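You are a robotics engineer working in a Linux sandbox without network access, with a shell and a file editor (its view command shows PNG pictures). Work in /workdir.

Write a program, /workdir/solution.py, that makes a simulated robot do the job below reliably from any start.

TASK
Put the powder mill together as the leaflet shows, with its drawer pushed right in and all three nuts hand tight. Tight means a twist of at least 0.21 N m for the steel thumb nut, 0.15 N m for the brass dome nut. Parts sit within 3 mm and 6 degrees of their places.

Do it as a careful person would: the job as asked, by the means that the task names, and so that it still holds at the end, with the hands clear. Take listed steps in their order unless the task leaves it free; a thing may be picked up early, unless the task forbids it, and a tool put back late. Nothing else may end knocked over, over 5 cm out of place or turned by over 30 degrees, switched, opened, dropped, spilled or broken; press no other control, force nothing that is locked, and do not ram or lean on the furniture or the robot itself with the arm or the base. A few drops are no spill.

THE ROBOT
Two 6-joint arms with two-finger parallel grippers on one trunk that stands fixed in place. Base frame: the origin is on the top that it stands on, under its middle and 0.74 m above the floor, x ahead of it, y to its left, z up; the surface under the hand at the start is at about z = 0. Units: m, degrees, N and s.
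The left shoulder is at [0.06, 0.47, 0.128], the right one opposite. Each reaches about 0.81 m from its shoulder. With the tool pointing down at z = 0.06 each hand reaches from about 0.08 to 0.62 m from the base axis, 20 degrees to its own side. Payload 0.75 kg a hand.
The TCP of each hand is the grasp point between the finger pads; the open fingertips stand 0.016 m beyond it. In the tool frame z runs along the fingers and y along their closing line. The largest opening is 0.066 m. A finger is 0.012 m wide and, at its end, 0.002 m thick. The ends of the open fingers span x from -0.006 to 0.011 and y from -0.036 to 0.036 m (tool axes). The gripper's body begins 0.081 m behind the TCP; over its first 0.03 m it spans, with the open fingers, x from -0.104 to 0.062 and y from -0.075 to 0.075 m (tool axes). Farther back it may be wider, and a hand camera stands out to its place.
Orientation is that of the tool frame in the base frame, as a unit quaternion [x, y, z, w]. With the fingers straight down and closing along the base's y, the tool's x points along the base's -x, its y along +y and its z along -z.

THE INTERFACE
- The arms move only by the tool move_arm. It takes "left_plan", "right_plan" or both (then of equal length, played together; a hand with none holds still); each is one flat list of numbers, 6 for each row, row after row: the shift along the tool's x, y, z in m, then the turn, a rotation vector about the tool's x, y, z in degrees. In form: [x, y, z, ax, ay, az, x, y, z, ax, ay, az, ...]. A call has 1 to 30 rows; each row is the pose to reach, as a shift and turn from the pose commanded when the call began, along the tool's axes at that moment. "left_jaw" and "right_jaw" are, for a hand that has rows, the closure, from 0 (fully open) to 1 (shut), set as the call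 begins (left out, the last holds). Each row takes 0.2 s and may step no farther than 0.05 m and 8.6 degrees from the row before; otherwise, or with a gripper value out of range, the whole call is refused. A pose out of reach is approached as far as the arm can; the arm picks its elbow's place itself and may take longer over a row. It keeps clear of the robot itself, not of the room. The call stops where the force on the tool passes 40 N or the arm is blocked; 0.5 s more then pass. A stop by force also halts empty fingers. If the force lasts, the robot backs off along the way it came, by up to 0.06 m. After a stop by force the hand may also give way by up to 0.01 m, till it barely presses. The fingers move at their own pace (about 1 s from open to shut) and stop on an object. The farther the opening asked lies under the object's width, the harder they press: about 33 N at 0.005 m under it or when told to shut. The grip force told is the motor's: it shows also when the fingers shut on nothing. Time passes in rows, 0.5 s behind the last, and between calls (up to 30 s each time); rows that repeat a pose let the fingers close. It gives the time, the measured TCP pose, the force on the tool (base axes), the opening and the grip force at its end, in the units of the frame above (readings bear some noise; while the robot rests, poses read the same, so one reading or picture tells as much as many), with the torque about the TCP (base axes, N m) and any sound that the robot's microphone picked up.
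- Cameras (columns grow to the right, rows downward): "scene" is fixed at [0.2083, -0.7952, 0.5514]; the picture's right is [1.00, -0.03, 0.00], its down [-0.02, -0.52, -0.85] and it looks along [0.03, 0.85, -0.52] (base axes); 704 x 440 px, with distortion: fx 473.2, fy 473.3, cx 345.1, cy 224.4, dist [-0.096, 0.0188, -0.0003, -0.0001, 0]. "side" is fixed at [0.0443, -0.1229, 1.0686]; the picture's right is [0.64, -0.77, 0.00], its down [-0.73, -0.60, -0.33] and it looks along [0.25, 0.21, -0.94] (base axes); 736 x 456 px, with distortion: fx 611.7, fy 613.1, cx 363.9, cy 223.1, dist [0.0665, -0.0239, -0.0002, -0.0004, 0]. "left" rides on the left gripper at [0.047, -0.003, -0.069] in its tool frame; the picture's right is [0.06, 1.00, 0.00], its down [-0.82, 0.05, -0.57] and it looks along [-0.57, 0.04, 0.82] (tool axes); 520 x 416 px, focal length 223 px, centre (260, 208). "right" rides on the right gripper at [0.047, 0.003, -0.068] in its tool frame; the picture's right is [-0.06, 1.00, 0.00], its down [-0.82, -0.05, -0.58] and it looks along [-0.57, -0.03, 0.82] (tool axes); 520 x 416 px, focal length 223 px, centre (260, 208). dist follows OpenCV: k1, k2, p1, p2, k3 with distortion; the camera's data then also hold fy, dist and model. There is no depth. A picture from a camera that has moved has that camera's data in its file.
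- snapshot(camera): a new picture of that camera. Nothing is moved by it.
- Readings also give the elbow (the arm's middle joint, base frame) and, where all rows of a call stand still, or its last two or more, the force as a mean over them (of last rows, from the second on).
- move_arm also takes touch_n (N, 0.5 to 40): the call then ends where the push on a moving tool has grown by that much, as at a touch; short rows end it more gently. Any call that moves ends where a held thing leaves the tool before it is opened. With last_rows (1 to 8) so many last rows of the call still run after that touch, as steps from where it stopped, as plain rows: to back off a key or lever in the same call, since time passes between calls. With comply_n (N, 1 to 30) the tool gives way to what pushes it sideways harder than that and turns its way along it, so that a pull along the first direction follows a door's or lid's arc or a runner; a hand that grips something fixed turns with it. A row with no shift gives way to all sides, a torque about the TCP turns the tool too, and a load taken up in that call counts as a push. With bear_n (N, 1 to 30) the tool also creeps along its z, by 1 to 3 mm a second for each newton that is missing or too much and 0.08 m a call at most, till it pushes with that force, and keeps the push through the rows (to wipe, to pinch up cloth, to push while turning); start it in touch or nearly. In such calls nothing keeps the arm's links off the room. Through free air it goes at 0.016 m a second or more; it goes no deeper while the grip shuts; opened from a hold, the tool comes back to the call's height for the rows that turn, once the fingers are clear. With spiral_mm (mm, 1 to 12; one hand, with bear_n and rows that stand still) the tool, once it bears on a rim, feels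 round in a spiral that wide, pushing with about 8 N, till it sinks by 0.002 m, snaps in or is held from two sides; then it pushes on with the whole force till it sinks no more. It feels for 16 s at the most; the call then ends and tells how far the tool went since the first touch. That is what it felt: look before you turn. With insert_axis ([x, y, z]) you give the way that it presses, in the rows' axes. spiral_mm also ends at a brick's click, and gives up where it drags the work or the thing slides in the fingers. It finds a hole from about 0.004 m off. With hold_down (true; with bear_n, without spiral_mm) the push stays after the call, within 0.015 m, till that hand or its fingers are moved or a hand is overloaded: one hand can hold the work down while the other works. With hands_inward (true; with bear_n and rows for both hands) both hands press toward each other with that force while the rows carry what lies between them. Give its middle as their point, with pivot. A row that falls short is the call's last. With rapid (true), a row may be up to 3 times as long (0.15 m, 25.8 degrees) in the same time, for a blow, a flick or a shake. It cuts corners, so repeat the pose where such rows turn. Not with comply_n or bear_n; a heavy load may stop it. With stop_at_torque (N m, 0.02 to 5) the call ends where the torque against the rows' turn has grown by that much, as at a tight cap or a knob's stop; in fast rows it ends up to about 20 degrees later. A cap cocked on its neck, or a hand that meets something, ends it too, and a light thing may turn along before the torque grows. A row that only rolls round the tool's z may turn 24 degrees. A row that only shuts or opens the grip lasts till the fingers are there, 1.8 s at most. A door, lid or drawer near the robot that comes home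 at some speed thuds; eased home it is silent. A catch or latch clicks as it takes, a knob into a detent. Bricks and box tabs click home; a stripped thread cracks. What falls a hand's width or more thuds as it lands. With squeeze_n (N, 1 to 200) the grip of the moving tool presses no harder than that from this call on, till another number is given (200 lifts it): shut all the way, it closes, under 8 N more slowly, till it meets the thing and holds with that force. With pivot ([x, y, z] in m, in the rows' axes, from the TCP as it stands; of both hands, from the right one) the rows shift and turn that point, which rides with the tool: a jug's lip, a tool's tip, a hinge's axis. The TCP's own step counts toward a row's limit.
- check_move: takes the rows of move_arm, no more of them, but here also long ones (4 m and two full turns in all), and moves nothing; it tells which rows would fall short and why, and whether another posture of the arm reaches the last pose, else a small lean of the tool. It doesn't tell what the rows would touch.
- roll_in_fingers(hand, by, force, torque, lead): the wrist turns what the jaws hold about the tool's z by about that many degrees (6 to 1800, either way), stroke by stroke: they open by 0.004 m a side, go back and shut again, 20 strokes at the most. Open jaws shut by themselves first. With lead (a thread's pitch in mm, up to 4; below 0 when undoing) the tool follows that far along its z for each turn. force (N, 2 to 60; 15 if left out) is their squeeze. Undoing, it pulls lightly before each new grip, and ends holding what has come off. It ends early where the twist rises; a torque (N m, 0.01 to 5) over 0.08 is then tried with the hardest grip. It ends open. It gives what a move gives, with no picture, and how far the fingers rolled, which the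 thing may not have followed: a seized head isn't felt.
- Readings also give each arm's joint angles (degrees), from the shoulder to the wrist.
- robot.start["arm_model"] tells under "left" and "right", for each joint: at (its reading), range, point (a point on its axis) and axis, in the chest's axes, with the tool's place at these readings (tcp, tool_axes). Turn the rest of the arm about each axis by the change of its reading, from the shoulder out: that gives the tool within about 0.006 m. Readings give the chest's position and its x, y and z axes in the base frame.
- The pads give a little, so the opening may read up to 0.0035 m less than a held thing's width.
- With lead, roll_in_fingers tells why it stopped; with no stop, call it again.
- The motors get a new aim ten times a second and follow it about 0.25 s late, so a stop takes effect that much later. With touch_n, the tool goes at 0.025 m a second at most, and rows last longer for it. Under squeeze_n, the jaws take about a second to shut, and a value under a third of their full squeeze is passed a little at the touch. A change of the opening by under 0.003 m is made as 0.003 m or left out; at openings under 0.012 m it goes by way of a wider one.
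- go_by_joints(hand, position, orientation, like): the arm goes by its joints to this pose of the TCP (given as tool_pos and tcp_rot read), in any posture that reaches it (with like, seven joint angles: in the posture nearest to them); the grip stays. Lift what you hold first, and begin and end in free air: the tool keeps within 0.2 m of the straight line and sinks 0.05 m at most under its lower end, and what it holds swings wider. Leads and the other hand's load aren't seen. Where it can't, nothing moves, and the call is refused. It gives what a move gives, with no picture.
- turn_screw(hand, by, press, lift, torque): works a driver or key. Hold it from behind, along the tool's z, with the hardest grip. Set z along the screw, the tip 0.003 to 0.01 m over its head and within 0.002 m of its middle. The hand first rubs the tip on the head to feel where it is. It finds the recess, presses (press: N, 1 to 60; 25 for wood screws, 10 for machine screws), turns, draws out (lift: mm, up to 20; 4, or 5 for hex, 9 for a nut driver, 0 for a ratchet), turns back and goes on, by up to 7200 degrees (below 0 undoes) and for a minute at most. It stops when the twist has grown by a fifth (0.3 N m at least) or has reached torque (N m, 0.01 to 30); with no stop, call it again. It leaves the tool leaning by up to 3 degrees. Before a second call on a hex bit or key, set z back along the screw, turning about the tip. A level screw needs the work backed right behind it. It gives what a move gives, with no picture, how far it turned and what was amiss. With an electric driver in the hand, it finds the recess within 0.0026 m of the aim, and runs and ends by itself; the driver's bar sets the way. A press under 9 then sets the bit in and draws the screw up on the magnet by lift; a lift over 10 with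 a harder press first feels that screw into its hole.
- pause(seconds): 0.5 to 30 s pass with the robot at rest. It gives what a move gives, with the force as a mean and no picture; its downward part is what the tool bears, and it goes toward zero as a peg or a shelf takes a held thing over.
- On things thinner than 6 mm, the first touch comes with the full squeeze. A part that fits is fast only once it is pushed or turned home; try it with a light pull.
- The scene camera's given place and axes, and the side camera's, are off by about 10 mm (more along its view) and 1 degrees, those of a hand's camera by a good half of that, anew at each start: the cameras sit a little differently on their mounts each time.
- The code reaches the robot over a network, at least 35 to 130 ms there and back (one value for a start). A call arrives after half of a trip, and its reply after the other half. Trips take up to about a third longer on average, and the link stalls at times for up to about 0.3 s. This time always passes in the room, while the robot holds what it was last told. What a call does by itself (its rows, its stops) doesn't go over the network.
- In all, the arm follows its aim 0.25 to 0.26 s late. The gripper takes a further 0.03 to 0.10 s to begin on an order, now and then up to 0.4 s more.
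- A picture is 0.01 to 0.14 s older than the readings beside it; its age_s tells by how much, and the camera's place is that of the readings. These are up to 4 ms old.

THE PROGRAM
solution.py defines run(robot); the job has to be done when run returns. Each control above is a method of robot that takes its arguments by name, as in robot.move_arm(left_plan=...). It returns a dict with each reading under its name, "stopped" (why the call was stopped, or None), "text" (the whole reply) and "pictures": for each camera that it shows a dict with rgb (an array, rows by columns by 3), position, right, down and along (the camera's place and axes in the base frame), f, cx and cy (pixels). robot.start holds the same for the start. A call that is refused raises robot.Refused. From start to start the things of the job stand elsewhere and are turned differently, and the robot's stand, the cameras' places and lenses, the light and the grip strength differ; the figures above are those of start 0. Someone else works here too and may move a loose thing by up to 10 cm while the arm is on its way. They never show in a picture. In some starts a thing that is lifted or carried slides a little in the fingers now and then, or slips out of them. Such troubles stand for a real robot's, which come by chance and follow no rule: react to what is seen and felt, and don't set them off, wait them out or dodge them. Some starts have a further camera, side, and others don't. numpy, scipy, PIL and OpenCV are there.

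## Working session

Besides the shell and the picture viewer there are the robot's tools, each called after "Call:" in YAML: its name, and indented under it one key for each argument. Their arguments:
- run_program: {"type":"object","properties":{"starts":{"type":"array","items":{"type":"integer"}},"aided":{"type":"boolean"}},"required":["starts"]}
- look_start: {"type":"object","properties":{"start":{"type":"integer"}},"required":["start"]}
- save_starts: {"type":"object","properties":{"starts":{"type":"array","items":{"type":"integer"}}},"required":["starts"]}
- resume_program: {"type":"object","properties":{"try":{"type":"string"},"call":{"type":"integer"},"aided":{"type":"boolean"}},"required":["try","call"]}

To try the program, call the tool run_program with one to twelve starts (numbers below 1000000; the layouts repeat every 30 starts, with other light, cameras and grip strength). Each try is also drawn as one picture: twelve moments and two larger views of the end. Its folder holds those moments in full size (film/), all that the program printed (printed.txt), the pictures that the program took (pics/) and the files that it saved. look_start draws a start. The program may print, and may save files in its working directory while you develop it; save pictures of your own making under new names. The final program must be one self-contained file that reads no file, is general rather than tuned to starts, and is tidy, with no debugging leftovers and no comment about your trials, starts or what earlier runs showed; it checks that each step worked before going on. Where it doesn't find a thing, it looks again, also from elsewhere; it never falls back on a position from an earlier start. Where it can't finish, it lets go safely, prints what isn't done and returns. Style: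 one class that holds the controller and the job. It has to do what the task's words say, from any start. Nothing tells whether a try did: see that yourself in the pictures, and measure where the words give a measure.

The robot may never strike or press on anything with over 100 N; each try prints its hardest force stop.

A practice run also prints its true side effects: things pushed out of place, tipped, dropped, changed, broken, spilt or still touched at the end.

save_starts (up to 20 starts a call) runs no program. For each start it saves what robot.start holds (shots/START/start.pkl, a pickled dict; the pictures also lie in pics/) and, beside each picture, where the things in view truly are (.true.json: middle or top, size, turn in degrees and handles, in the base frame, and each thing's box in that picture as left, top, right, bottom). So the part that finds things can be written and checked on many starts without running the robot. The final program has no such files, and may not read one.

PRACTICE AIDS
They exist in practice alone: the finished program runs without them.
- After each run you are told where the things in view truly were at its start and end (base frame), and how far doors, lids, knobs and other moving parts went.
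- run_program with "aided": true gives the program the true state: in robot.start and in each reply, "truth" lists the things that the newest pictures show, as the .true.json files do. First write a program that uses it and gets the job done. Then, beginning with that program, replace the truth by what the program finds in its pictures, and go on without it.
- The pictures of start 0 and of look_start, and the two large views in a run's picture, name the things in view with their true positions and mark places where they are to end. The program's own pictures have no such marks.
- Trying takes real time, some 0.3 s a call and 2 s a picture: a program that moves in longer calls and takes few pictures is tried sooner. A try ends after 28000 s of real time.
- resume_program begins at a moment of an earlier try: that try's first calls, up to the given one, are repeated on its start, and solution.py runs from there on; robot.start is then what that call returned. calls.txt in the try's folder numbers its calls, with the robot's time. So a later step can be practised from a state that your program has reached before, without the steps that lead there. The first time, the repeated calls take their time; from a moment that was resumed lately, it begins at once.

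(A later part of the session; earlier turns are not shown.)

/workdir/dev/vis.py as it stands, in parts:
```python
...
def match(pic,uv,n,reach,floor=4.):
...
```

View /workdir/tmp/a.png

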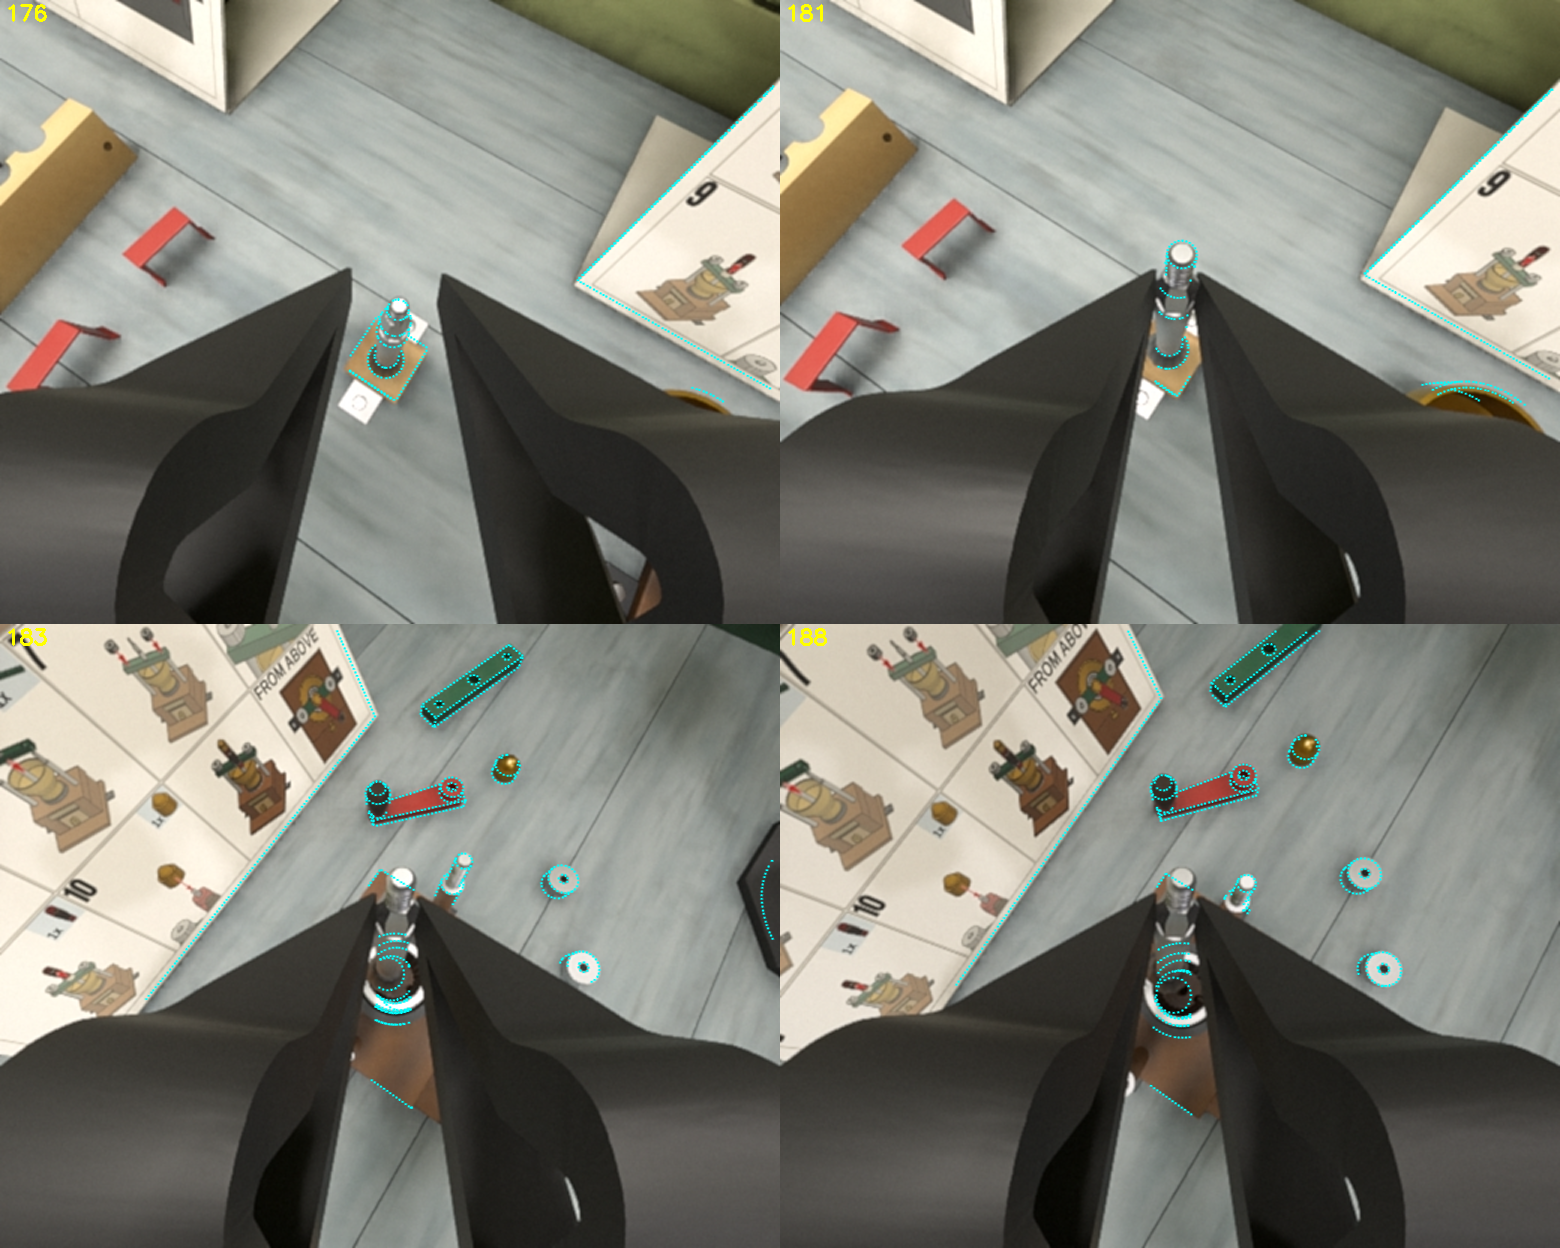

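```bash
cd /workdir/runs; sed -n '/===== put in the ring/,/===== tighten the thumb nut 1/p' 024_start41/printed.txt | grep -v checkpoint | sed 's/  */ /g; s/\[ /[/g' | python3 -c "
import sys,re
o=''
for l in sys.stdin:
    l=l.rstrip()
    m=re.match(r' #(\d+) fit (.*) (True|False) a=(\S+) s=(\S+) n=(\d+) d=(.*)',l)
    if m: o+=f' #{m[1]}{\"M\" if m[2]==\"mill\" else \"\"}{\"\" if m[3]==\"True\" else \"!\"} {m[4][1:]}/{m[6]}'; continue
    print((o+l.replace('load true','T').replace('est','E'))[:150]); o=''
"; sed -n '/===== tighten the thumb nut 1/,$p' 024_start41/printed.txt | cut -c1-110 | head -34
```

```text
===== put in the ring burr # 102
 take ring burr left pinch [0. 0. 16.] cost 0.0+0.7+4.5
 #105 .83/265 #107 .78/297 taken w 0.0451 true [-192. 284. 0.] y-85 t0 E [-190.5 285.1 -0. ] y-48 t0.0
 #111 .62/286 T [-192.2 285. 30. ] y-85 t0 E [-190.9 285.6 29.5] y-48 t0.4 w 0.0451
 #113 .71/286 T [0.8 0.1 89. ] y-97 t1 E [-1. 0.8 89.8] y-60 t0.9 w 0.0451
 #118 .68/290 T [-1.6 -2.5 87. ] y-97 t0 E [-2.1 -2.1 87.5] y-60 t1.3 w 0.0451
 #123 .70/291 T [-0.7 -2.3 88. ] y-97 t1 E [-1.4 -2.1 88.4] y-60 t0.6 w 0.0451
 #128 .67/292 T [-0.7 -2.3 90. ] y-97 t1 E [-1.5 -2.2 90.8] y-60 t0.6 w 0.0451
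 #133 .71/291 T [-0.1 -0.1 86. ] y-97 t2 E [-1.1 -0.2 87.4] y-60 t0.1 w 0.0451
 #138 .72/293 T [-0.7 -2.3 74. ] y-97 t2 E [-1.2 -2.4 76.4] y-60 t0.3 w 0.0451
 #143 .74/292 T [0.1 -1.1 72. ] y-97 t2 E [-1.6 -1.1 73.7] y-60 t0.2 w 0.0451
 #148 .75/293 T [0.1 -1.1 73. ] y-97 t2 E [-1. -0.5 74. ] y-60 t0.0 w 0.0451
 press left -0.2 F [11.0, -25.9, 3.3]
 #153 .78/256 T [0.8 0.1 62. ] y-98 t0 E [0.1 -0.1 62.2] y-60 t1.3 w 0.0451
 #156 .86/247 CONFIRM ring burr true [0.8 0.1 62. ] y-98 t0 E [0. -0. 62.] y-60 t0.0
===== put in the spindle # 156
 take spindle left pinch [0. 0. 119.] cost 0.5+0.8+1.6
 #158 .58/145 #162 .62/169 taken w 0.0096 true [39.6 276.9 8. ] y-90 t1 E [41.6 277. 7.5] y-30 t0.0
 #169 .64/137 T [39.6 276.9 40. ] y-90 t1 E [40.9 276.3 38.3] y-30 t0.7 w 0.0096
 #171 .48/136 T [0.8 -4. 100. ] y-120 t0 E [0.3 -4.5 98.1] y-60 t0.3 w 0.0096
 #176 .53/138 T [0.3 -2. 91. ] y-120 t0 E [0.3 -3.1 89. ] y-60 t0.4 w 0.0096
 #181 .49/138 T [0.1 -1.1 93. ] y-120 t0 E [0.4 -2.6 91.6] y-60 t0.6 w 0.0096
 #186 .49/136 T [-2.5 1.4 90. ] y-120 t1 E [-2.6 0.7 89. ] y-60 t0.3 w 0.0096
 #191 .49/136 T [-1.1 -0.3 91. ] y-120 t0 E [-1.1 -1.5 89.9] y-60 t0.2 w 0.0096
 #196 .54/136 T [1.5 -2.8 68. ] y-120 t0 E [1.8 -4. 66.7] y-60 t0.7 w 0.0096
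 #201 .58/137 T [1.1 3.3 64. ] y-120 t1 E [-0. 3.9 63.2] y-60 t0.9 w 0.0096
 #206 .55/135 T [0.8 0.1 67. ] y-120 t1 E [1. -0.6 66.9] y-60 t0.5 w 0.0096
 press left -0.9 F [-11.9, 22.7, -6.8]
 #212 .60/135 T [0.8 0.1 50. ] y-120 t0 E [0.3 -0.6 48.9] y-60 t0.3 w 0.0096
 #215 .45/161 CONFIRM spindle true [0.8 0.1 50. ] y-120 t0 E [-0. 0. 50.] y-60 t0.0
===== put in the hopper # 215
 take hopper left pinch [0. 41.4 46. ] cost 2.0+1.1+2.6
 #217 .80/398 #222 .80/494 taken w 0.0044 true [24.6 132.9 0. ] y-90 t0 E [19.2 130.3 -0. ] y12 t0.0
 #228 .77/482 T [25.5 133.1 33. ] y-90 t0 E [25.3 133.1 32.6] y13 t0.1 w 0.0044
 #231 .74/481 T [-1.1 -0.3 202. ] y32 t1 E [-2.8 1.1 201.9] y135 t0.9 w 0.0044
 #236 .76/481 T [-1.6 1.6 197. ] y32 t1 E [-1.9 1.2 196.9] y135 t0.3 w 0.0044
 #241 .75/483 T [0.3 -2. 200. ] y32 t0 E [0.8 -0.9 198.1] y135 t0.3 w 0.0044
 #246 .81/465 T [0.6 1.1 122. ] y32 t0 E [0.3 1.1 122.8] y135 t0.1 w 0.0044
 #249 .82/415 T [0.1 -1.1 88. ] y31 t0 E [-0.3 -0.7 87.2] y135 t0.3 w 0.0044
 press left -1.2 F [-1.1, -3.7, 8.8]
 #255 .80/369 T [1.1 -0.8 70. ] y32 t0 E [1. -1. 69.4] y135 t0.5 w 0.0044
 #258 .90/321 CONFIRM hopper true [1.1 -0.8 70. ] y32 t0 E [0. -0. 70.] y135 t0.0
===== put in the bridge bar # 258
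 take bridge bar right pinch [0. 0. 6.] cost 0.0+0.8+2.4
 #262 .74/272 #267 .71/288 taken w 0.0215 true [-110.1 -177.4 0. ] y-114 t0 E [-111.5 -178. -0. ] y66 t0.0
 #273 .75/244 T [-110.8 -178.6 29. ] y-114 t0 E [-112.5 -179. 29.1] y65 t0.2 w 0.0215
 #275 .75/244 T [3. -0.4 199. ] y-90 t0 E [2.4 -1.5 200. ] y90 t0.4 w 0.0215
 #280 .70/242 T [0.8 0.1 193. ] y-90 t0 E [0.7 -0.1 193.1] y90 t0.3 w 0.0215
 #285 .72/242 T [1.3 -1.8 180. ] y-90 t0 E [1. -2. 180.2] y90 t0.4 w 0.0215
 #290 .73/242 T [-1.1 -0.3 183. ] y-90 t0 E [-1. -0.3 183.2] y90 t0.3 w 0.0215
 #295 .70/235 T [0.6 1.1 162. ] y-89 t1 E [0.8 0.9 161.9] y90 t0.4 w 0.0215
 press left -0.3 F [7.5, 10.4, 13.8]
 #304 .67/185 T [1.6 1.3 130. ] y-90 t0 E [0.9 1. 129.7] y90 t0.4 w 0.0215
 #307 .67/249 CONFIRM bridge bar true [0.6 1.1 130. ] y-90 t0 E [0. 0. 130.] y90 t0.0
===== put in the thumb nut 1 # 307
 take thumb nut 1 right pinch [0. 0. 7.] cost 0.5+1.6+2.5
 #309 .79/113 #312 .63/143 taken w 0.027 true [28. -131.1 0. ] y-36 t0 E [25.7 -131.3 -0. ] y-63 t0.0
 #317 .57/131 T [29.8 -129.7 36. ] y-36 t1 E [28.6 -130.8 34.8] y-63 t2.3 w 0.027
 #320 .75/133 T [-2.3 53.8 163. ] y-93 t2 E [-2.1 53.8 162.7] y-120 t0.9 w 0.027
 #325 .79/130 T [0.1 52.3 159. ] y-93 t2 E [-0.9 51.9 159.5] y-120 t0.3 w 0.027
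 press left 0.1 F [10.9, 22.1, 8.1]
 #329 .84/118 T [0.1 52.3 149. ] y-93 t0 E [-0.8 51. 148.7] y-120 t4.6 w 0.027
 #332 .88/115 CONFIRM thumb nut 1 true [0.1 52.3 149. ] y-93 t0 E [0. 52. 149.] y-120 t0.0
===== put in the thumb nut 2 # 332
 take thumb nut 2 right pinch [0. 0. 7.] cost 0.0+1.2+2.0
 #335 .69/133 #340 .61/156 taken w 0.027 true [121.7 -105.4 0. ] y78 t0 E [121.3 -105.6 0. ] y-108 t0.0
 #347! .30/120 #347! .30/121 #347! .31/119 T [122.6 -105.2 35. ] y78 t0 E [122.4 -104.4 35. ] y-108 t0.5 w 0.027
put in the thumb nut 2: the thumb nut 2 is not seen between the fingers
 #352 .52/125 T [123.8 -105.9 230. ] y78 t0 E [121.8 -109.5 227.6] y-108 t4.5 w 0.027
 #354 .56/127 T [-38.7 -348.7 28. ] y-117 t3 E [-40.7 -347.7 27.3] y57 t1.1 w 0.027
 #359! .43/125 #359 .45/125 T [-40.4 -350.1 16. ] y-117 t4 E [-43.3 -349.5 16.1] y57 t1.2 w 0.027
 press left -1.4 F [-2.1, -1.2, 18.2]
 located thumb nut 2[180. -361.] collar[360. -89.] crank[440. -24.] dome nut[279. -359.]
 take thumb nut 2 right pinch [0. 0. 7.] cost 0.0+0.8+2.0
 #392 .71/130 #394 .60/152 taken w 0.027 true [-39.5 -349.9 0. ] y-116 t0 E [-42.4 -350.7 -0. ] y57 t0.0
 #398 .57/126 T [-37.7 -348.5 32. ] y-116 t1 E [-39.5 -347.1 29.9] y57 t4.2 w 0.027
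 #400 .66/124 T [0.6 -52.2 166. ] y-99 t4 E [0.5 -52.1 165.1] y75 t0.7 w 0.027
 #405 .65/127 T [2.1 -49.9 163. ] y-99 t2 E [1.8 -48.8 161.4] y75 t1.5 w 0.027
 #410 .64/127 T [0.8 -53.2 163. ] y-99 t3 E [0.3 -52. 162.2] y75 t0.2 w 0.027
 press left -1.1 F [6.6, 9.1, 15.7]
 #415 .75/116 T [0.6 -52.2 149. ] y-97 t0 E [1. -50.5 148.3] y75 t3.4 w 0.0266
 #418 .80/124 CONFIRM thumb nut 2 true [0.6 -52.2 150. ] y-97 t0 E [0. -52. 149.] y75 t0.0
===== tighten the thumb nut 1 # 418
===== tighten the thumb nut 1 # 418
   regrip w 0.0266 true [  0.1  52.3 149. ] y-93 t0 est [  0.  52. 149.] y-120 t0.0
    twist -0.06 wound 159 w 0.0263 tcp [  0.5  52.2 166.1]
   regrip w 0.0266 true [  0.1  52.3 148. ] y-47 t0 est [  0.  52. 148.] y-0 t0.0
    twist -0.07 wound 160 w 0.0266 tcp [  1.6  52.3 168.5]
   regrip w 0.027 true [  0.1  52.3 147. ] y-7 t0 est [  0.   52.  146.9] y-0 t0.0
    twist -0.03 wound 160 w 0.027 tcp [  1.2  52.5 166.2]
   regrip w 0.0263 true [  0.1  52.3 146. ] y34 t0 est [  0.   52.  145.9] y-0 t0.0
    twist -0.07 wound 159 w 0.0263 tcp [  0.6  52.8 162.2]
   regrip w 0.027 true [  0.1  52.3 145. ] y76 t0 est [  0.   52.  144.9] y0 t0.0
    twist -0.04 wound 159 w 0.027 tcp [  1.   52.7 165.7]
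   regrip w 0.0266 true [  0.1  52.3 144. ] y117 t0 est [  0.   52.  143.8] y-0 t0.0
    twist -0.05 wound 159 w 0.0263 tcp [  1.2  52.4 161.8]
   regrip w 0.0266 true [  0.1  52.3 143. ] y162 t0 est [  0.   52.  142.8] y0 t0.0
  #478 move_arm {'stopped': 'stopped in row 19 (left hand): the torque grew by the amount asked; the commanded
    twist -0.11 wound 107 w 0.0241 tcp [  8.2  55.8 161.2]
    twist -0.19 wound 111 w 0.0237 tcp [  9.1  55.8 161.3]
  DRAWN 0.00 idle -0.05
   regrip w 0.0263 true [  0.1  52.3 143. ] y65 t0 est [  0.  52. 142.] y-0 t0.0
  #488 move_arm {'stopped': 'stopped in row 11 (left hand): the torque grew by the amount asked; the commanded
    twist -0.28 wound 7 w 0.0263 tcp [  0.2  53.2 161.2]
    twist -0.33 wound 12 w 0.0266 tcp [  0.3  53.3 161.1]
    twist -0.36 wound 17 w 0.0266 tcp [  0.3  53.9 160.7]
    twist -0.16 wound 23 w 0.0266 tcp [  0.3  55.3 160.7]
    twist -0.23 wound 27 w 0.0263 tcp [  0.2  56.2 160.7]
  DRAWN 0.00 idle -0.05
   regrip w 0.027 true [  0.1  52.3 142. ] y-102 t0 est [  0.  52. 142.] y-0 t0.0
  #503 move_arm {'stopped': 'stopped in row 2 (left hand): the torque grew by the amount asked; the commanded 
    twist -0.21 wound -151 w 0.0263 tcp [  0.6  53.3 162.5]
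    twist -0.36 wound -147 w 0.0263 tcp [  0.7  53.5 162.5]
    twist -0.41 wound -142 w 0.0263 tcp [  0.7  53.2 162.6]
    twist -0.46 wound -138 w 0.0263 tcp [  0.8  52.9 162.7]
    twist -0.38 wound -132 w 0.0266 tcp [  0.6  52.  162.6]
    twist -0.36 wound -127 w 0.027 tcp [  0.3  50.8 162.7]
```

```bash
cd /workdir; ls -la src dev; wc -l src/*.py; cat src/10_head.py src/20_shapes.py
```

```text
dev:
total 256
drwxr-xr-x 3 agent agent 4096 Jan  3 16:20 .
drwxr-xr-x 9 agent agent 4096 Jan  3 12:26 ..
drwxr-xr-x 2 agent agent 4096 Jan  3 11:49 __pycache__
-rw-r--r-- 1 agent agent 1723 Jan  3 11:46 base.py
-rw-r--r-- 1 agent agent  408 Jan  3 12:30 build.py
-rw-r--r-- 1 agent agent  461 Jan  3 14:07 cal0.py
-rw-r--r-- 1 agent agent  724 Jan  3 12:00 chk0.py
-rw-r--r-- 1 agent agent 1314 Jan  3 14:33 cl0.py
-rw-r--r-- 1 agent agent 1321 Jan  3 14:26 close.py
-rw-r--r-- 1 agent agent 1681 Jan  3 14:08 col0.py
-rw-r--r-- 1 agent agent 1814 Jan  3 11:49 ex2.py
-rw-r--r-- 1 agent agent 1778 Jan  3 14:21 fd0.py
-rw-r--r-- 1 agent agent 2020 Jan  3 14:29 fd1.py
-rw-r--r-- 1 agent agent  617 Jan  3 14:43 fd2.py
-rw-r--r-- 1 agent agent 3691 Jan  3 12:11 fing.py
-rw-r--r-- 1 agent agent 4454 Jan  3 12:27 fing2.py
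-rw-r--r-- 1 agent agent 4254 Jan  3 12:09 fitgeo.py
-rw-r--r-- 1 agent agent 3214 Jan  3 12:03 fitgeo2.py
-rw-r--r-- 1 agent agent  541 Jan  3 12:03 fix1.py
-rw-r--r-- 1 agent agent  591 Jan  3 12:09 fix2.py
-rw-r--r-- 1 agent agent 2466 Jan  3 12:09 geo.py
-rw-r--r-- 1 agent agent 4228 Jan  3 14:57 harness.py
-rw-r--r-- 1 agent agent 1895 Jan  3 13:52 helpers.py
-rw-r--r-- 1 agent agent 1617 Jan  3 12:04 kerr.py
-rw-r--r-- 1 agent agent 2192 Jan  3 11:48 kin.py
-rw-r--r-- 1 agent agent 1922 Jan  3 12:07 lay.py
-rw-r--r-- 1 agent agent 1305 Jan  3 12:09 lens.py
-rw-r--r-- 1 agent agent  678 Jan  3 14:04 lf.py
-rw-r--r-- 1 agent agent  998 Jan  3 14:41 lf2.py
-rw-r--r-- 1 agent agent  850 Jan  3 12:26 lib.py
-rw-r--r-- 1 agent agent  724 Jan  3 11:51 mont.py
-rw-r--r-- 1 agent agent 1788 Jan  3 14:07 off.py
-rw-r--r-- 1 agent agent 1008 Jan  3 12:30 ov.py
-rw-r--r-- 1 agent agent  485 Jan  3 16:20 ovs.py
-rw-r--r-- 1 agent agent 3109 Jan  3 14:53 pl0.py
-rw-r--r-- 1 agent agent  625 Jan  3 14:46 pl1.py
-rw-r--r-- 1 agent agent  972 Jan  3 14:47 pl2.py
-rw-r--r-- 1 agent agent  502 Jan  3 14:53 plf.py
-rw-r--r-- 1 agent agent  782 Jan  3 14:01 pole.py
-rw-r--r-- 1 agent agent  748 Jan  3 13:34 reach.py
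-rw-r--r-- 1 agent agent 3161 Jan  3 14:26 refine.py
-rw-r--r-- 1 agent agent 2159 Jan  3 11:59 rough.py
-rw-r--r-- 1 agent agent  248 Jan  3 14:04 sv.py
-rw-r--r-- 1 agent agent  774 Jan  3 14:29 sv2.py
-rw-r--r-- 1 agent agent 1046 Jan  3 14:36 sv3.py
-rw-r--r-- 1 agent agent 1181 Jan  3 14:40 sv4.py
-rw-r--r-- 1 agent agent 1811 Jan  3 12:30 t1.py
-rw-r--r-- 1 agent agent 1235 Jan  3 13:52 t10.py
-rw-r--r-- 1 agent agent  724 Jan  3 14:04 t11.py
-rw-r--r-- 1 agent agent 2631 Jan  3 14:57 t12.py
-rw-r--r-- 1 agent agent 1309 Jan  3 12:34 t2.py
-rw-r--r-- 1 agent agent 1136 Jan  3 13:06 t3.py
-rw-r--r-- 1 agent agent 1638 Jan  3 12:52 t4.py
-rw-r--r-- 1 agent agent 2213 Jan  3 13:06 t5.py
-rw-r--r-- 1 agent agent 1418 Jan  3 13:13 t6.py
-rw-r--r-- 1 agent agent 2216 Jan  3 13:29 t7.py
-rw-r--r-- 1 agent agent 1399 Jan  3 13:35 t8.py
-rw-r--r-- 1 agent agent 2026 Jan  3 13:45 t9.py
-rw-r--r-- 1 agent agent 7486 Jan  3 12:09 vis.py
-rw-r--r-- 1 agent agent  681 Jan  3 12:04 zoom.py

src:
total 116
drwxr-xr-x 2 agent agent  4096 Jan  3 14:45 .
drwxr-xr-x 9 agent agent  4096 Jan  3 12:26 ..
-rw-r--r-- 1 agent agent  5416 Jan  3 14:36 10_head.py
-rw-r--r-- 1 agent agent  9739 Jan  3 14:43 20_shapes.py
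-rw-r--r-- 1 agent agent  6932 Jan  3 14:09 30_vision.py
-rw-r--r-- 1 agent agent   977 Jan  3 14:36 35_map.py
-rw-r--r-- 1 agent agent  4097 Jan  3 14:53 36_parts.py
-rw-r--r-- 1 agent agent  7538 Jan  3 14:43 37_find.py
-rw-r--r-- 1 agent agent  9069 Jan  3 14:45 40_state.py
-rw-r--r-- 1 agent agent  4611 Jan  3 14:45 50_motion.py
-rw-r--r-- 1 agent agent  8833 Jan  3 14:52 60_plan.py
-rw-r--r-- 1 agent agent  4620 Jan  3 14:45 65_survey.py
-rw-r--r-- 1 agent agent  6840 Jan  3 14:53 70_handle.py
-rw-r--r-- 1 agent agent 11698 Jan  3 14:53 80_job.py
  155 src/10_head.py
  202 src/20_shapes.py
  137 src/30_vision.py
   33 src/35_map.py
   86 src/36_parts.py
  146 src/37_find.py
  186 src/40_state.py
   88 src/50_motion.py
  165 src/60_plan.py
   84 src/65_survey.py
  145 src/70_handle.py
  237 src/80_job.py
 1664 total
"""Puts the powder mill together with two arms and their hand cameras.

One Kalman filter holds the errors of both arms, the mounts of their cameras and the pose of
every thing. It is fed by fitting the edges of known shapes to the pictures; the mill, which is
screwed to the bench, serves as the calibration target. Grasps and paths are chosen against a
height map of the bench. Lengths are in metres and angles in degrees; shapes are drawn in mm.
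"""
import functools
import itertools
from types import SimpleNamespace as Record

import cv2
import numpy as np
from scipy.linalg import block_diag
from scipy.ndimage import gaussian_filter1d
from scipy.optimize import linear_sum_assignment
from scipy.sparse.csgraph import dijkstra
from scipy.spatial.transform import Rotation

MM = 0.001


class Mishap(Exception):
    """A step has gone wrong, and may be tried again."""


# ---------------------------------------------------------------------------- poses

def shift(x=0.0, y=0.0, z=0.0):
    pose = np.eye(4)
    pose[:3, 3] = x, y, z
    return pose


def turn(axis, degrees):
    """A rotation about the axis 'x', 'y' or 'z'."""
    i, j = {'x': (1, 2), 'y': (2, 0), 'z': (0, 1)}[axis]
    pose = np.eye(4)
    pose[i, i] = pose[j, j] = np.cos(np.radians(degrees))
    pose[j, i] = np.sin(np.radians(degrees))
    pose[i, j] = -pose[j, i]
    return pose


def twist(vector):
    """The pose for a shift and a rotation vector."""
    pose = shift(*vector[:3])
    pose[:3, :3] = cv2.Rodrigues(np.radians(vector[3:]))[0]
    return pose


def untwist(pose):
    return np.r_[pose[:3, 3], Rotation.from_matrix(pose[:3, :3]).as_rotvec(degrees=True)]


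def inverse(pose):
    return np.linalg.inv(pose)


def apply(pose, points):
    return points @ pose[:3, :3].T + pose[:3, 3]


def heading(pose):
    """The direction of a pose's x axis on the bench."""
    return np.degrees(np.arctan2(pose[1, 0], pose[0, 0]))


def wrapped(degrees):
    return (degrees + 180) % 360 - 180


def tilt(pose):
    """The angle between a pose's z axis and the vertical."""
    return np.degrees(np.arccos(np.clip(pose[2, 2], -1, 1)))


def gap(a, b):
    """How far apart two poses are, with a turn counted by the arc at 0.1 m."""
    return np.linalg.norm(a[:3, 3] - b[:3, 3]) + 0.07 * np.linalg.norm(a[:3, :3] - b[:3, :3])


def spread(x, y, z, about_x, about_y, about_z):
    """The covariance of a pose, from deviations in mm and degrees."""
    return np.diag([x * MM, y * MM, z * MM, about_x, about_y, about_z]) ** 2


def spread_of(pose, covariance):
    """The covariance of a pose that rides on a frame with the given covariance."""
    back = pose[:3, :3].T
    lever = np.radians(np.cross(np.eye(3), pose[:3, 3]).T)
    carry = np.block([[back, back @ lever], [np.zeros((3, 3)), back]])
    return carry @ covariance @ carry.T


# ---------------------------------------------------------------------------- the arms

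SIDES = {'left': 1, 'right': -1}
SHOULDER = np.array([0.06, 0.47, 0.128])
UPPER_ARM = np.array([0.0596, 0.0, 0.3])
FOREARM = 0.3
HAND = 0.1997
JOINT_RANGE = np.array([[-171, 171], [-100, 66], [22, 174], [-170, 170], [-100, 122], [-170, 170]])
JOINT_PLAY = np.array([0.17, 0.8, 0.48, 0.22, 0.22, 0.2])
OPENING = 0.066
FINGERTIP = 0.016
PAD = shift(x=3 * MM, z=9 * MM)
DOWN = turn('y', 180)


def shoulder(side):
    return SHOULDER * [1, side, 1]


def arm_links(side, joints):
    """The poses of the elbow, the wrist and the TCP."""
    waist, lift, bend, swivel, pitch, roll = joints
    elbow = (shift(*shoulder(side)) @ turn('z', -side * waist) @ turn('y', lift)
             @ shift(*UPPER_ARM) @ turn('y', bend))
    wrist = elbow @ shift(z=FOREARM) @ turn('z', -side * swivel) @ turn('y', pitch)
    return elbow, wrist, wrist @ turn('z', -side * roll) @ shift(z=HAND)


def arm_joints(side, tool):
    """The joint angles for a pose of the TCP; the elbow is straight where that is too far."""
    x, y, z = tool[:3, 3] - HAND * tool[:3, 2] - shoulder(side)
    upper, crook = np.linalg.norm(UPPER_ARM), np.arctan2(UPPER_ARM[0], UPPER_ARM[2])
    cosine = np.clip((x * x + y * y + z * z - upper ** 2 - FOREARM ** 2) / (2 * upper * FOREARM), -1, 1)
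    fold = np.arccos(cosine)
    inner = np.arctan2(FOREARM * np.sin(fold), upper + FOREARM * cosine)
    waist, lift, bend = np.degrees(
        [np.arctan2(y, x), np.arctan2(np.hypot(x, y), z) - inner - crook, fold + crook])
    rest = (turn('z', waist) @ turn('y', lift + bend)).T @ tool
    swivel, roll = np.degrees([np.arctan2(rest[1, 2], rest[0, 2]),
                               np.arctan2(rest[2, 1], -rest[2, 0])])
    return np.array([-side * waist, lift, bend, -side * swivel, tilt(rest), -side * roll])


def in_range(joints):
    return bool(np.all((joints > JOINT_RANGE[:, 0]) & (joints < JOINT_RANGE[:, 1])))


def subdivide(side, path, stride, swing):
    """A joint path with no step of the TCP longer than stride or wider than swing."""
    result = [path[0]]
    for start, end in zip(path, path[1:]):
        for count in itertools.count(1):
            piece = np.linspace(start, end, count + 1)
            tools = [arm_links(side, joints)[2] for joints in piece]
            steps = np.array([untwist(inverse(a) @ b) for a, b in zip(tools, tools[1:])])
            if np.all(np.linalg.norm(steps.reshape(-1, 2, 3), axis=2) < [stride, swing]):
                break
        result.extend(piece[1:])
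    return result


# ---------------------------------------------------------------------------- shapes

EDGE_STEP = 0.8 * MM
SKIN_STEP = 1.5 * MM


def between(start, end, step):
    """Evenly spaced points from start to end, and the step from each to the next."""
    count = max(2, round(np.linalg.norm(end - start) / step))
    stride = (end - start) / count
    return start + np.outer(np.arange(count) + 0.5, stride), np.tile(stride, (count, 1))


def around(radius, z, step):
    """The same for a circle about the z axis."""
    count = max(8, round(2 * np.pi * radius / step))
    angle = np.arange(count) * 2 * np.pi / count
    x, y = radius * np.cos(angle), radius * np.sin(angle)
    return np.c_[x, y, np.full(count, z)], np.c_[-y, x, np.zeros(count)] * 2 * np.pi / count


def line(*corners):
    """Edges on a surface, such as the rim of a recess."""
    corners = np.array(corners, float) * MM
    return Record(kind='mark', edges=[between(a, b, EDGE_STEP) for a, b in zip(corners, corners[1:])],
                  skin=[])


def loop(*corners):
    return line(*corners, corners[0])


def hole(radius, x, y, z):
    points, strides = around(radius * MM, z * MM, EDGE_STEP)
    return Record(kind='mark', edges=[(points + [x * MM, y * MM, 0], strides)], skin=[])


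def block(x, y, z, at=np.eye(4), taper=1.0):
    """A box, given by its extent along each axis; its width changes by a factor along x."""
    def placed(points):
        points[:, 1] *= np.interp(points[:, 0], (low[0], high[0]), (1, taper))
        return apply(at, points)

    low, high = np.array([x, y, z], float).T * MM
    corners = np.array(list(itertools.product(x, y, z))) * MM
    edges = [between(*placed(np.array(ends)), EDGE_STEP) for ends in itertools.combinations(corners, 2)
             if np.count_nonzero(ends[0] - ends[1]) == 1]
    axes = [np.linspace(a, b, int((b - a) / SKIN_STEP) + 2) for a, b in zip(low, high)]
    grid = np.stack(np.meshgrid(*axes), -1).reshape(-1, 3)
    skin = placed(grid[((grid == low) | (grid == high)).any(1)])
    return Record(kind='block', at=at, taper=taper, low=low, high=high, edges=edges, skin=[skin])


def lathe(*rows, at=np.eye(4)):
    """A turned body, given from below as rows of height, outer radius and bore radius."""
    rows = np.array(rows, float) * MM
    outside, inside = rows[:, [0, 1]], rows[::-1, [0, 2]]
    profile = np.vstack([outside, inside])
    profile = profile[np.any(profile != np.roll(profile, 1, 0), 1)]
    edges, skin = [], []
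    for before, here, after in zip(np.roll(profile, 1, 0), profile, np.roll(profile, -1, 0)):
        a, b = here - before, after - here
        if here[1] > 0 and a @ b < 0.85 * np.linalg.norm(a) * np.linalg.norm(b):
            points, strides = around(here[1], here[0], EDGE_STEP)
            edges.append((apply(at, points), strides @ at[:3, :3].T))
        skin += [apply(at, around(radius, z, SKIN_STEP)[0])
                 for z, radius in [here, *between(here, after, SKIN_STEP)[0]]]
    widest = rows[:, 1].max()
    return Record(kind='lathe', rows=rows, at=at, edges=edges, skin=skin,
                  low=np.array([-widest, -widest, rows[0, 0]]),
                  high=np.array([widest, widest, rows[-1, 0]]))


def shape(*pieces):
    points, strides = (np.vstack(part) for part in zip(*(e for p in pieces for e in p.edges)))
    return Record(solids=[p for p in pieces if p.kind != 'mark'], points=points, strides=strides,
                  skin=np.vstack([np.empty((0, 3))] + [s for p in pieces for s in p.skin]))


def contour(solid, eye):
    """The edges along which a turned body curves away from the eye."""
    x, y, height = apply(inverse(solid.at), eye)
    for (z0, r0, _), (z1, r1, _) in zip(solid.rows, solid.rows[1:]):
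        if z1 - z0 < MM:
            continue
        cosine = (r0 + (r1 - r0) * (height - z0) / (z1 - z0)) / (np.hypot(x, y) + 1e-9)
        for sign in (1, -1) if abs(cosine) < 1 else ():
            angle = np.arctan2(y, x) + sign * np.arccos(cosine)
            ends = [[r * np.cos(angle), r * np.sin(angle), z] for r, z in ((r0, z0), (r1, z1))]
            yield between(*apply(solid.at, np.array(ends)), EDGE_STEP)


def hidden(body, points, eye):
    """Which points lie behind a shape; all in the shape's own frame."""
    skin = 0.2 * MM
    result = np.zeros(len(points), bool)
    for solid in body.solids:
        back = inverse(solid.at)
        start, end = apply(back, points), apply(back, eye)
        ray = end - start + 1e-12
        near, far = (solid.low + skin - start) / ray, (solid.high - skin - start) / ray
        enter = np.maximum(np.minimum(near, far).max(1), 0)
        leave = np.minimum(np.maximum(near, far).min(1), 1)
        hit = enter < leave
        if hit.any() and (solid.kind == 'lathe' or solid.taper < 1):
            along = np.linspace(enter[hit], leave[hit], 30)
            x, y, z = (start[hit] + along[..., None] * ray[hit]).T
            if solid.kind == 'lathe':
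                radius, heights = np.hypot(x, y), solid.rows[:, 0] + 1e-7 * np.arange(len(solid.rows))
                outer, bore = (np.interp(z, heights, solid.rows[:, k]) for k in (1, 2))
                inside = (radius < outer - skin) & ((radius > bore + skin) | (bore <= 0))
            else:
                scale = np.interp(x, (solid.low[0], solid.high[0]), (1, solid.taper))
                inside = np.abs(y) < scale * solid.high[1] - skin
            hit[hit] = inside.any(1)
        result |= hit
    return result


POST = 52
ALONG_X = turn('y', 90)
SHAPES = {
    'trunk': shape(
        lathe((0, 50, 0), (35, 50, 0), (35, 32, 0), (90, 32, 0)),
        lathe((0, 22, 0), (450, 22, 0), at=shift(-0.01, 0, 0.09) @ turn('y', -17)),
        *(lathe((0, 90, 0), (15, 90, 0), (15, 60, 0), (180, 60, 0), at=shift(*shoulder(side)[:2]))
          for side in SIDES.values())),
    'mill': shape(
        block((-105, 60), (-70, 70), (0, 7.7)),
        block((-54, 55), (-64, 64), (43, 61.8)),
        lathe((61.8, 31, 23.5), (70, 31, 23.5)),
        hole(4.1, 0, 0, 61.8), hole(2.7, 12.5, 0, 61.8), hole(2.7, -12.5, 0, 61.8),
        *(piece for s in (1, -1) for piece in (
            block((-52, 52), sorted((32 * s, 60.5 * s)), (7.7, 43)),
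            lathe((61.8, 6, 0), (130, 6, 0), (130, 3.9, 0), (156.5, 3.9, 0),
                  at=shift(y=s * POST * MM)),
            line((-12.3, 70 * s, 2), (-12.3, 92.3 * s, 2), (12.3, 92.3 * s, 2), (12.3, 70 * s, 2))))),
    'stand': shape(block((-20, 20), (-20, 20), (0, 20))),
    'leaflet': shape(block((0, 1), (-210, 210), (0, 305), at=shift(x=-0.093) @ turn('y', 30))),
    'drawer': shape(
        block((-43.6, 43.6), (-27.7, 27.7), (0, 33)),
        loop((-40.5, -24.5, 33), (40.5, -24.5, 33), (40.5, 24.5, 33), (-40.5, 24.5, 33)),
        lathe((-60.6, 8.7, 0), (-54, 8.7, 0), (-54, 3.5, 0), (-43.6, 3.5, 0),
              at=shift(z=18.8 * MM) @ ALONG_X)),
    'ring burr': shape(lathe((0, 23, 13.2), (22, 22.4, 17.9))),
    'spindle': shape(
        lathe((0, 3.7, 0), (13, 3.7, 0), (13, 11.7, 0), (35, 7.1, 0), (35, 6, 0), (110, 6, 0),
              (110, 5, 0), (127.4, 5, 0), (127.4, 3, 0), (141, 3, 0))),
    'hopper': shape(lathe((0, 27, 23.7), (14, 27, 23.7), (36, 43, 39.8), (54, 43, 39.8))),
    'bridge bar': shape(
        block((-67, 67), (-11, 11), (0, 12)),
        hole(6.7, 0, 0, 12), hole(4.5, POST, 0, 12), hole(4.5, -POST, 0, 12)),
    'thumb nut': shape(lathe((0, 13.8, 4.3), (14, 13.8, 4.3))),
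    'collar': shape(lathe((0, 12, 6.2), (18, 12, 6.2))),
    'crank': shape(
        block((-11.3, 82.8), (-13, 13), (0, 10), taper=0.62),
        lathe((10, 11.1, 4.9), (18, 11.1, 4.9)),
        lathe((10, 7.1, 0), (20, 10.7, 0), (37.4, 11.1, 0), (44, 7, 0), at=shift(x=75.3 * MM))),
    'dome nut': shape(
        lathe((0, 12.5, 0), (12, 12.5, 0), (12, 9.8, 0), (16.2, 8.9, 0), (19.7, 6.3, 0),
              (21.4, 3.4, 0), (22, 0, 0))),
}
DOORWAY = block((-185, -105), (-58, 58), (0, 1)).skin[0]


def finger_edges(width):
    """The clearest edges of both fingers at this opening, in the tool's frame."""
    edges = [((-2.05, 0.25, 13), (-17.4, 4.44, -30)), ((9.16, 3.07, 13), (16.8, 19.5, -25)),
             ((1.42, 2.15, -5), (-7.56, 4.6, -30)), ((-0.5, -0.1, 15.1), (6, -0.05, 15.3))]
    return shape(*(line(*[(x, s * (y + width / 2 / MM), z) for x, y, z in edge])
                   for edge in edges for s in (1, -1)))


def finger_hull(width, side, heights, count=2):
    """Points on the wedge that encloses a finger, at these distances from its tip."""
    points = []
    for up in heights:
        across = np.linspace(-2 - 0.37 * up, 9 + 0.22 * up, count)
        outward = np.linspace(0, 2.2 + 0.43 * up, count)
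        points += [(x, side * (y + width / 2 / MM), FINGERTIP / MM - up)
                   for x in across for y in outward if x in across[[0, -1]] or y in outward[[0, -1]]]
    return np.array(points) * MM


def finger_points(width):
    heights = [0, 3, 6, 10, 14, 19, 25, 32, 40, 50, 60, 72, 85]
    return np.vstack([finger_hull(width, side, heights, 5) for side in (1, -1)])


@functools.lru_cache(maxsize=64)
def gripper_points(width):
    """Points on the fingers, the gripper's body and the wrist, in the tool's frame."""
    parts = [finger_points(width)]
    for x, y, levels in (((-106, 66), (-77, 77), (-76, -95, -115, -135)),
                         ((-60, 60), (-60, 60), (-160, -185, -210, -235))):
        grid = np.stack(np.meshgrid(np.linspace(*x, 19), np.linspace(*y, 17), levels), -1).reshape(-1, 3)
        outer = np.isin(grid[:, 0], x) | np.isin(grid[:, 1], y) | (grid[:, 2] == -76)
        parts.append(grid[outer] * MM)
    camera = itertools.product((32, 42, 52, 62), (-15, -5, 5, 15), (-56,))
    return np.vstack([*parts, np.array(list(camera)) * MM])
```

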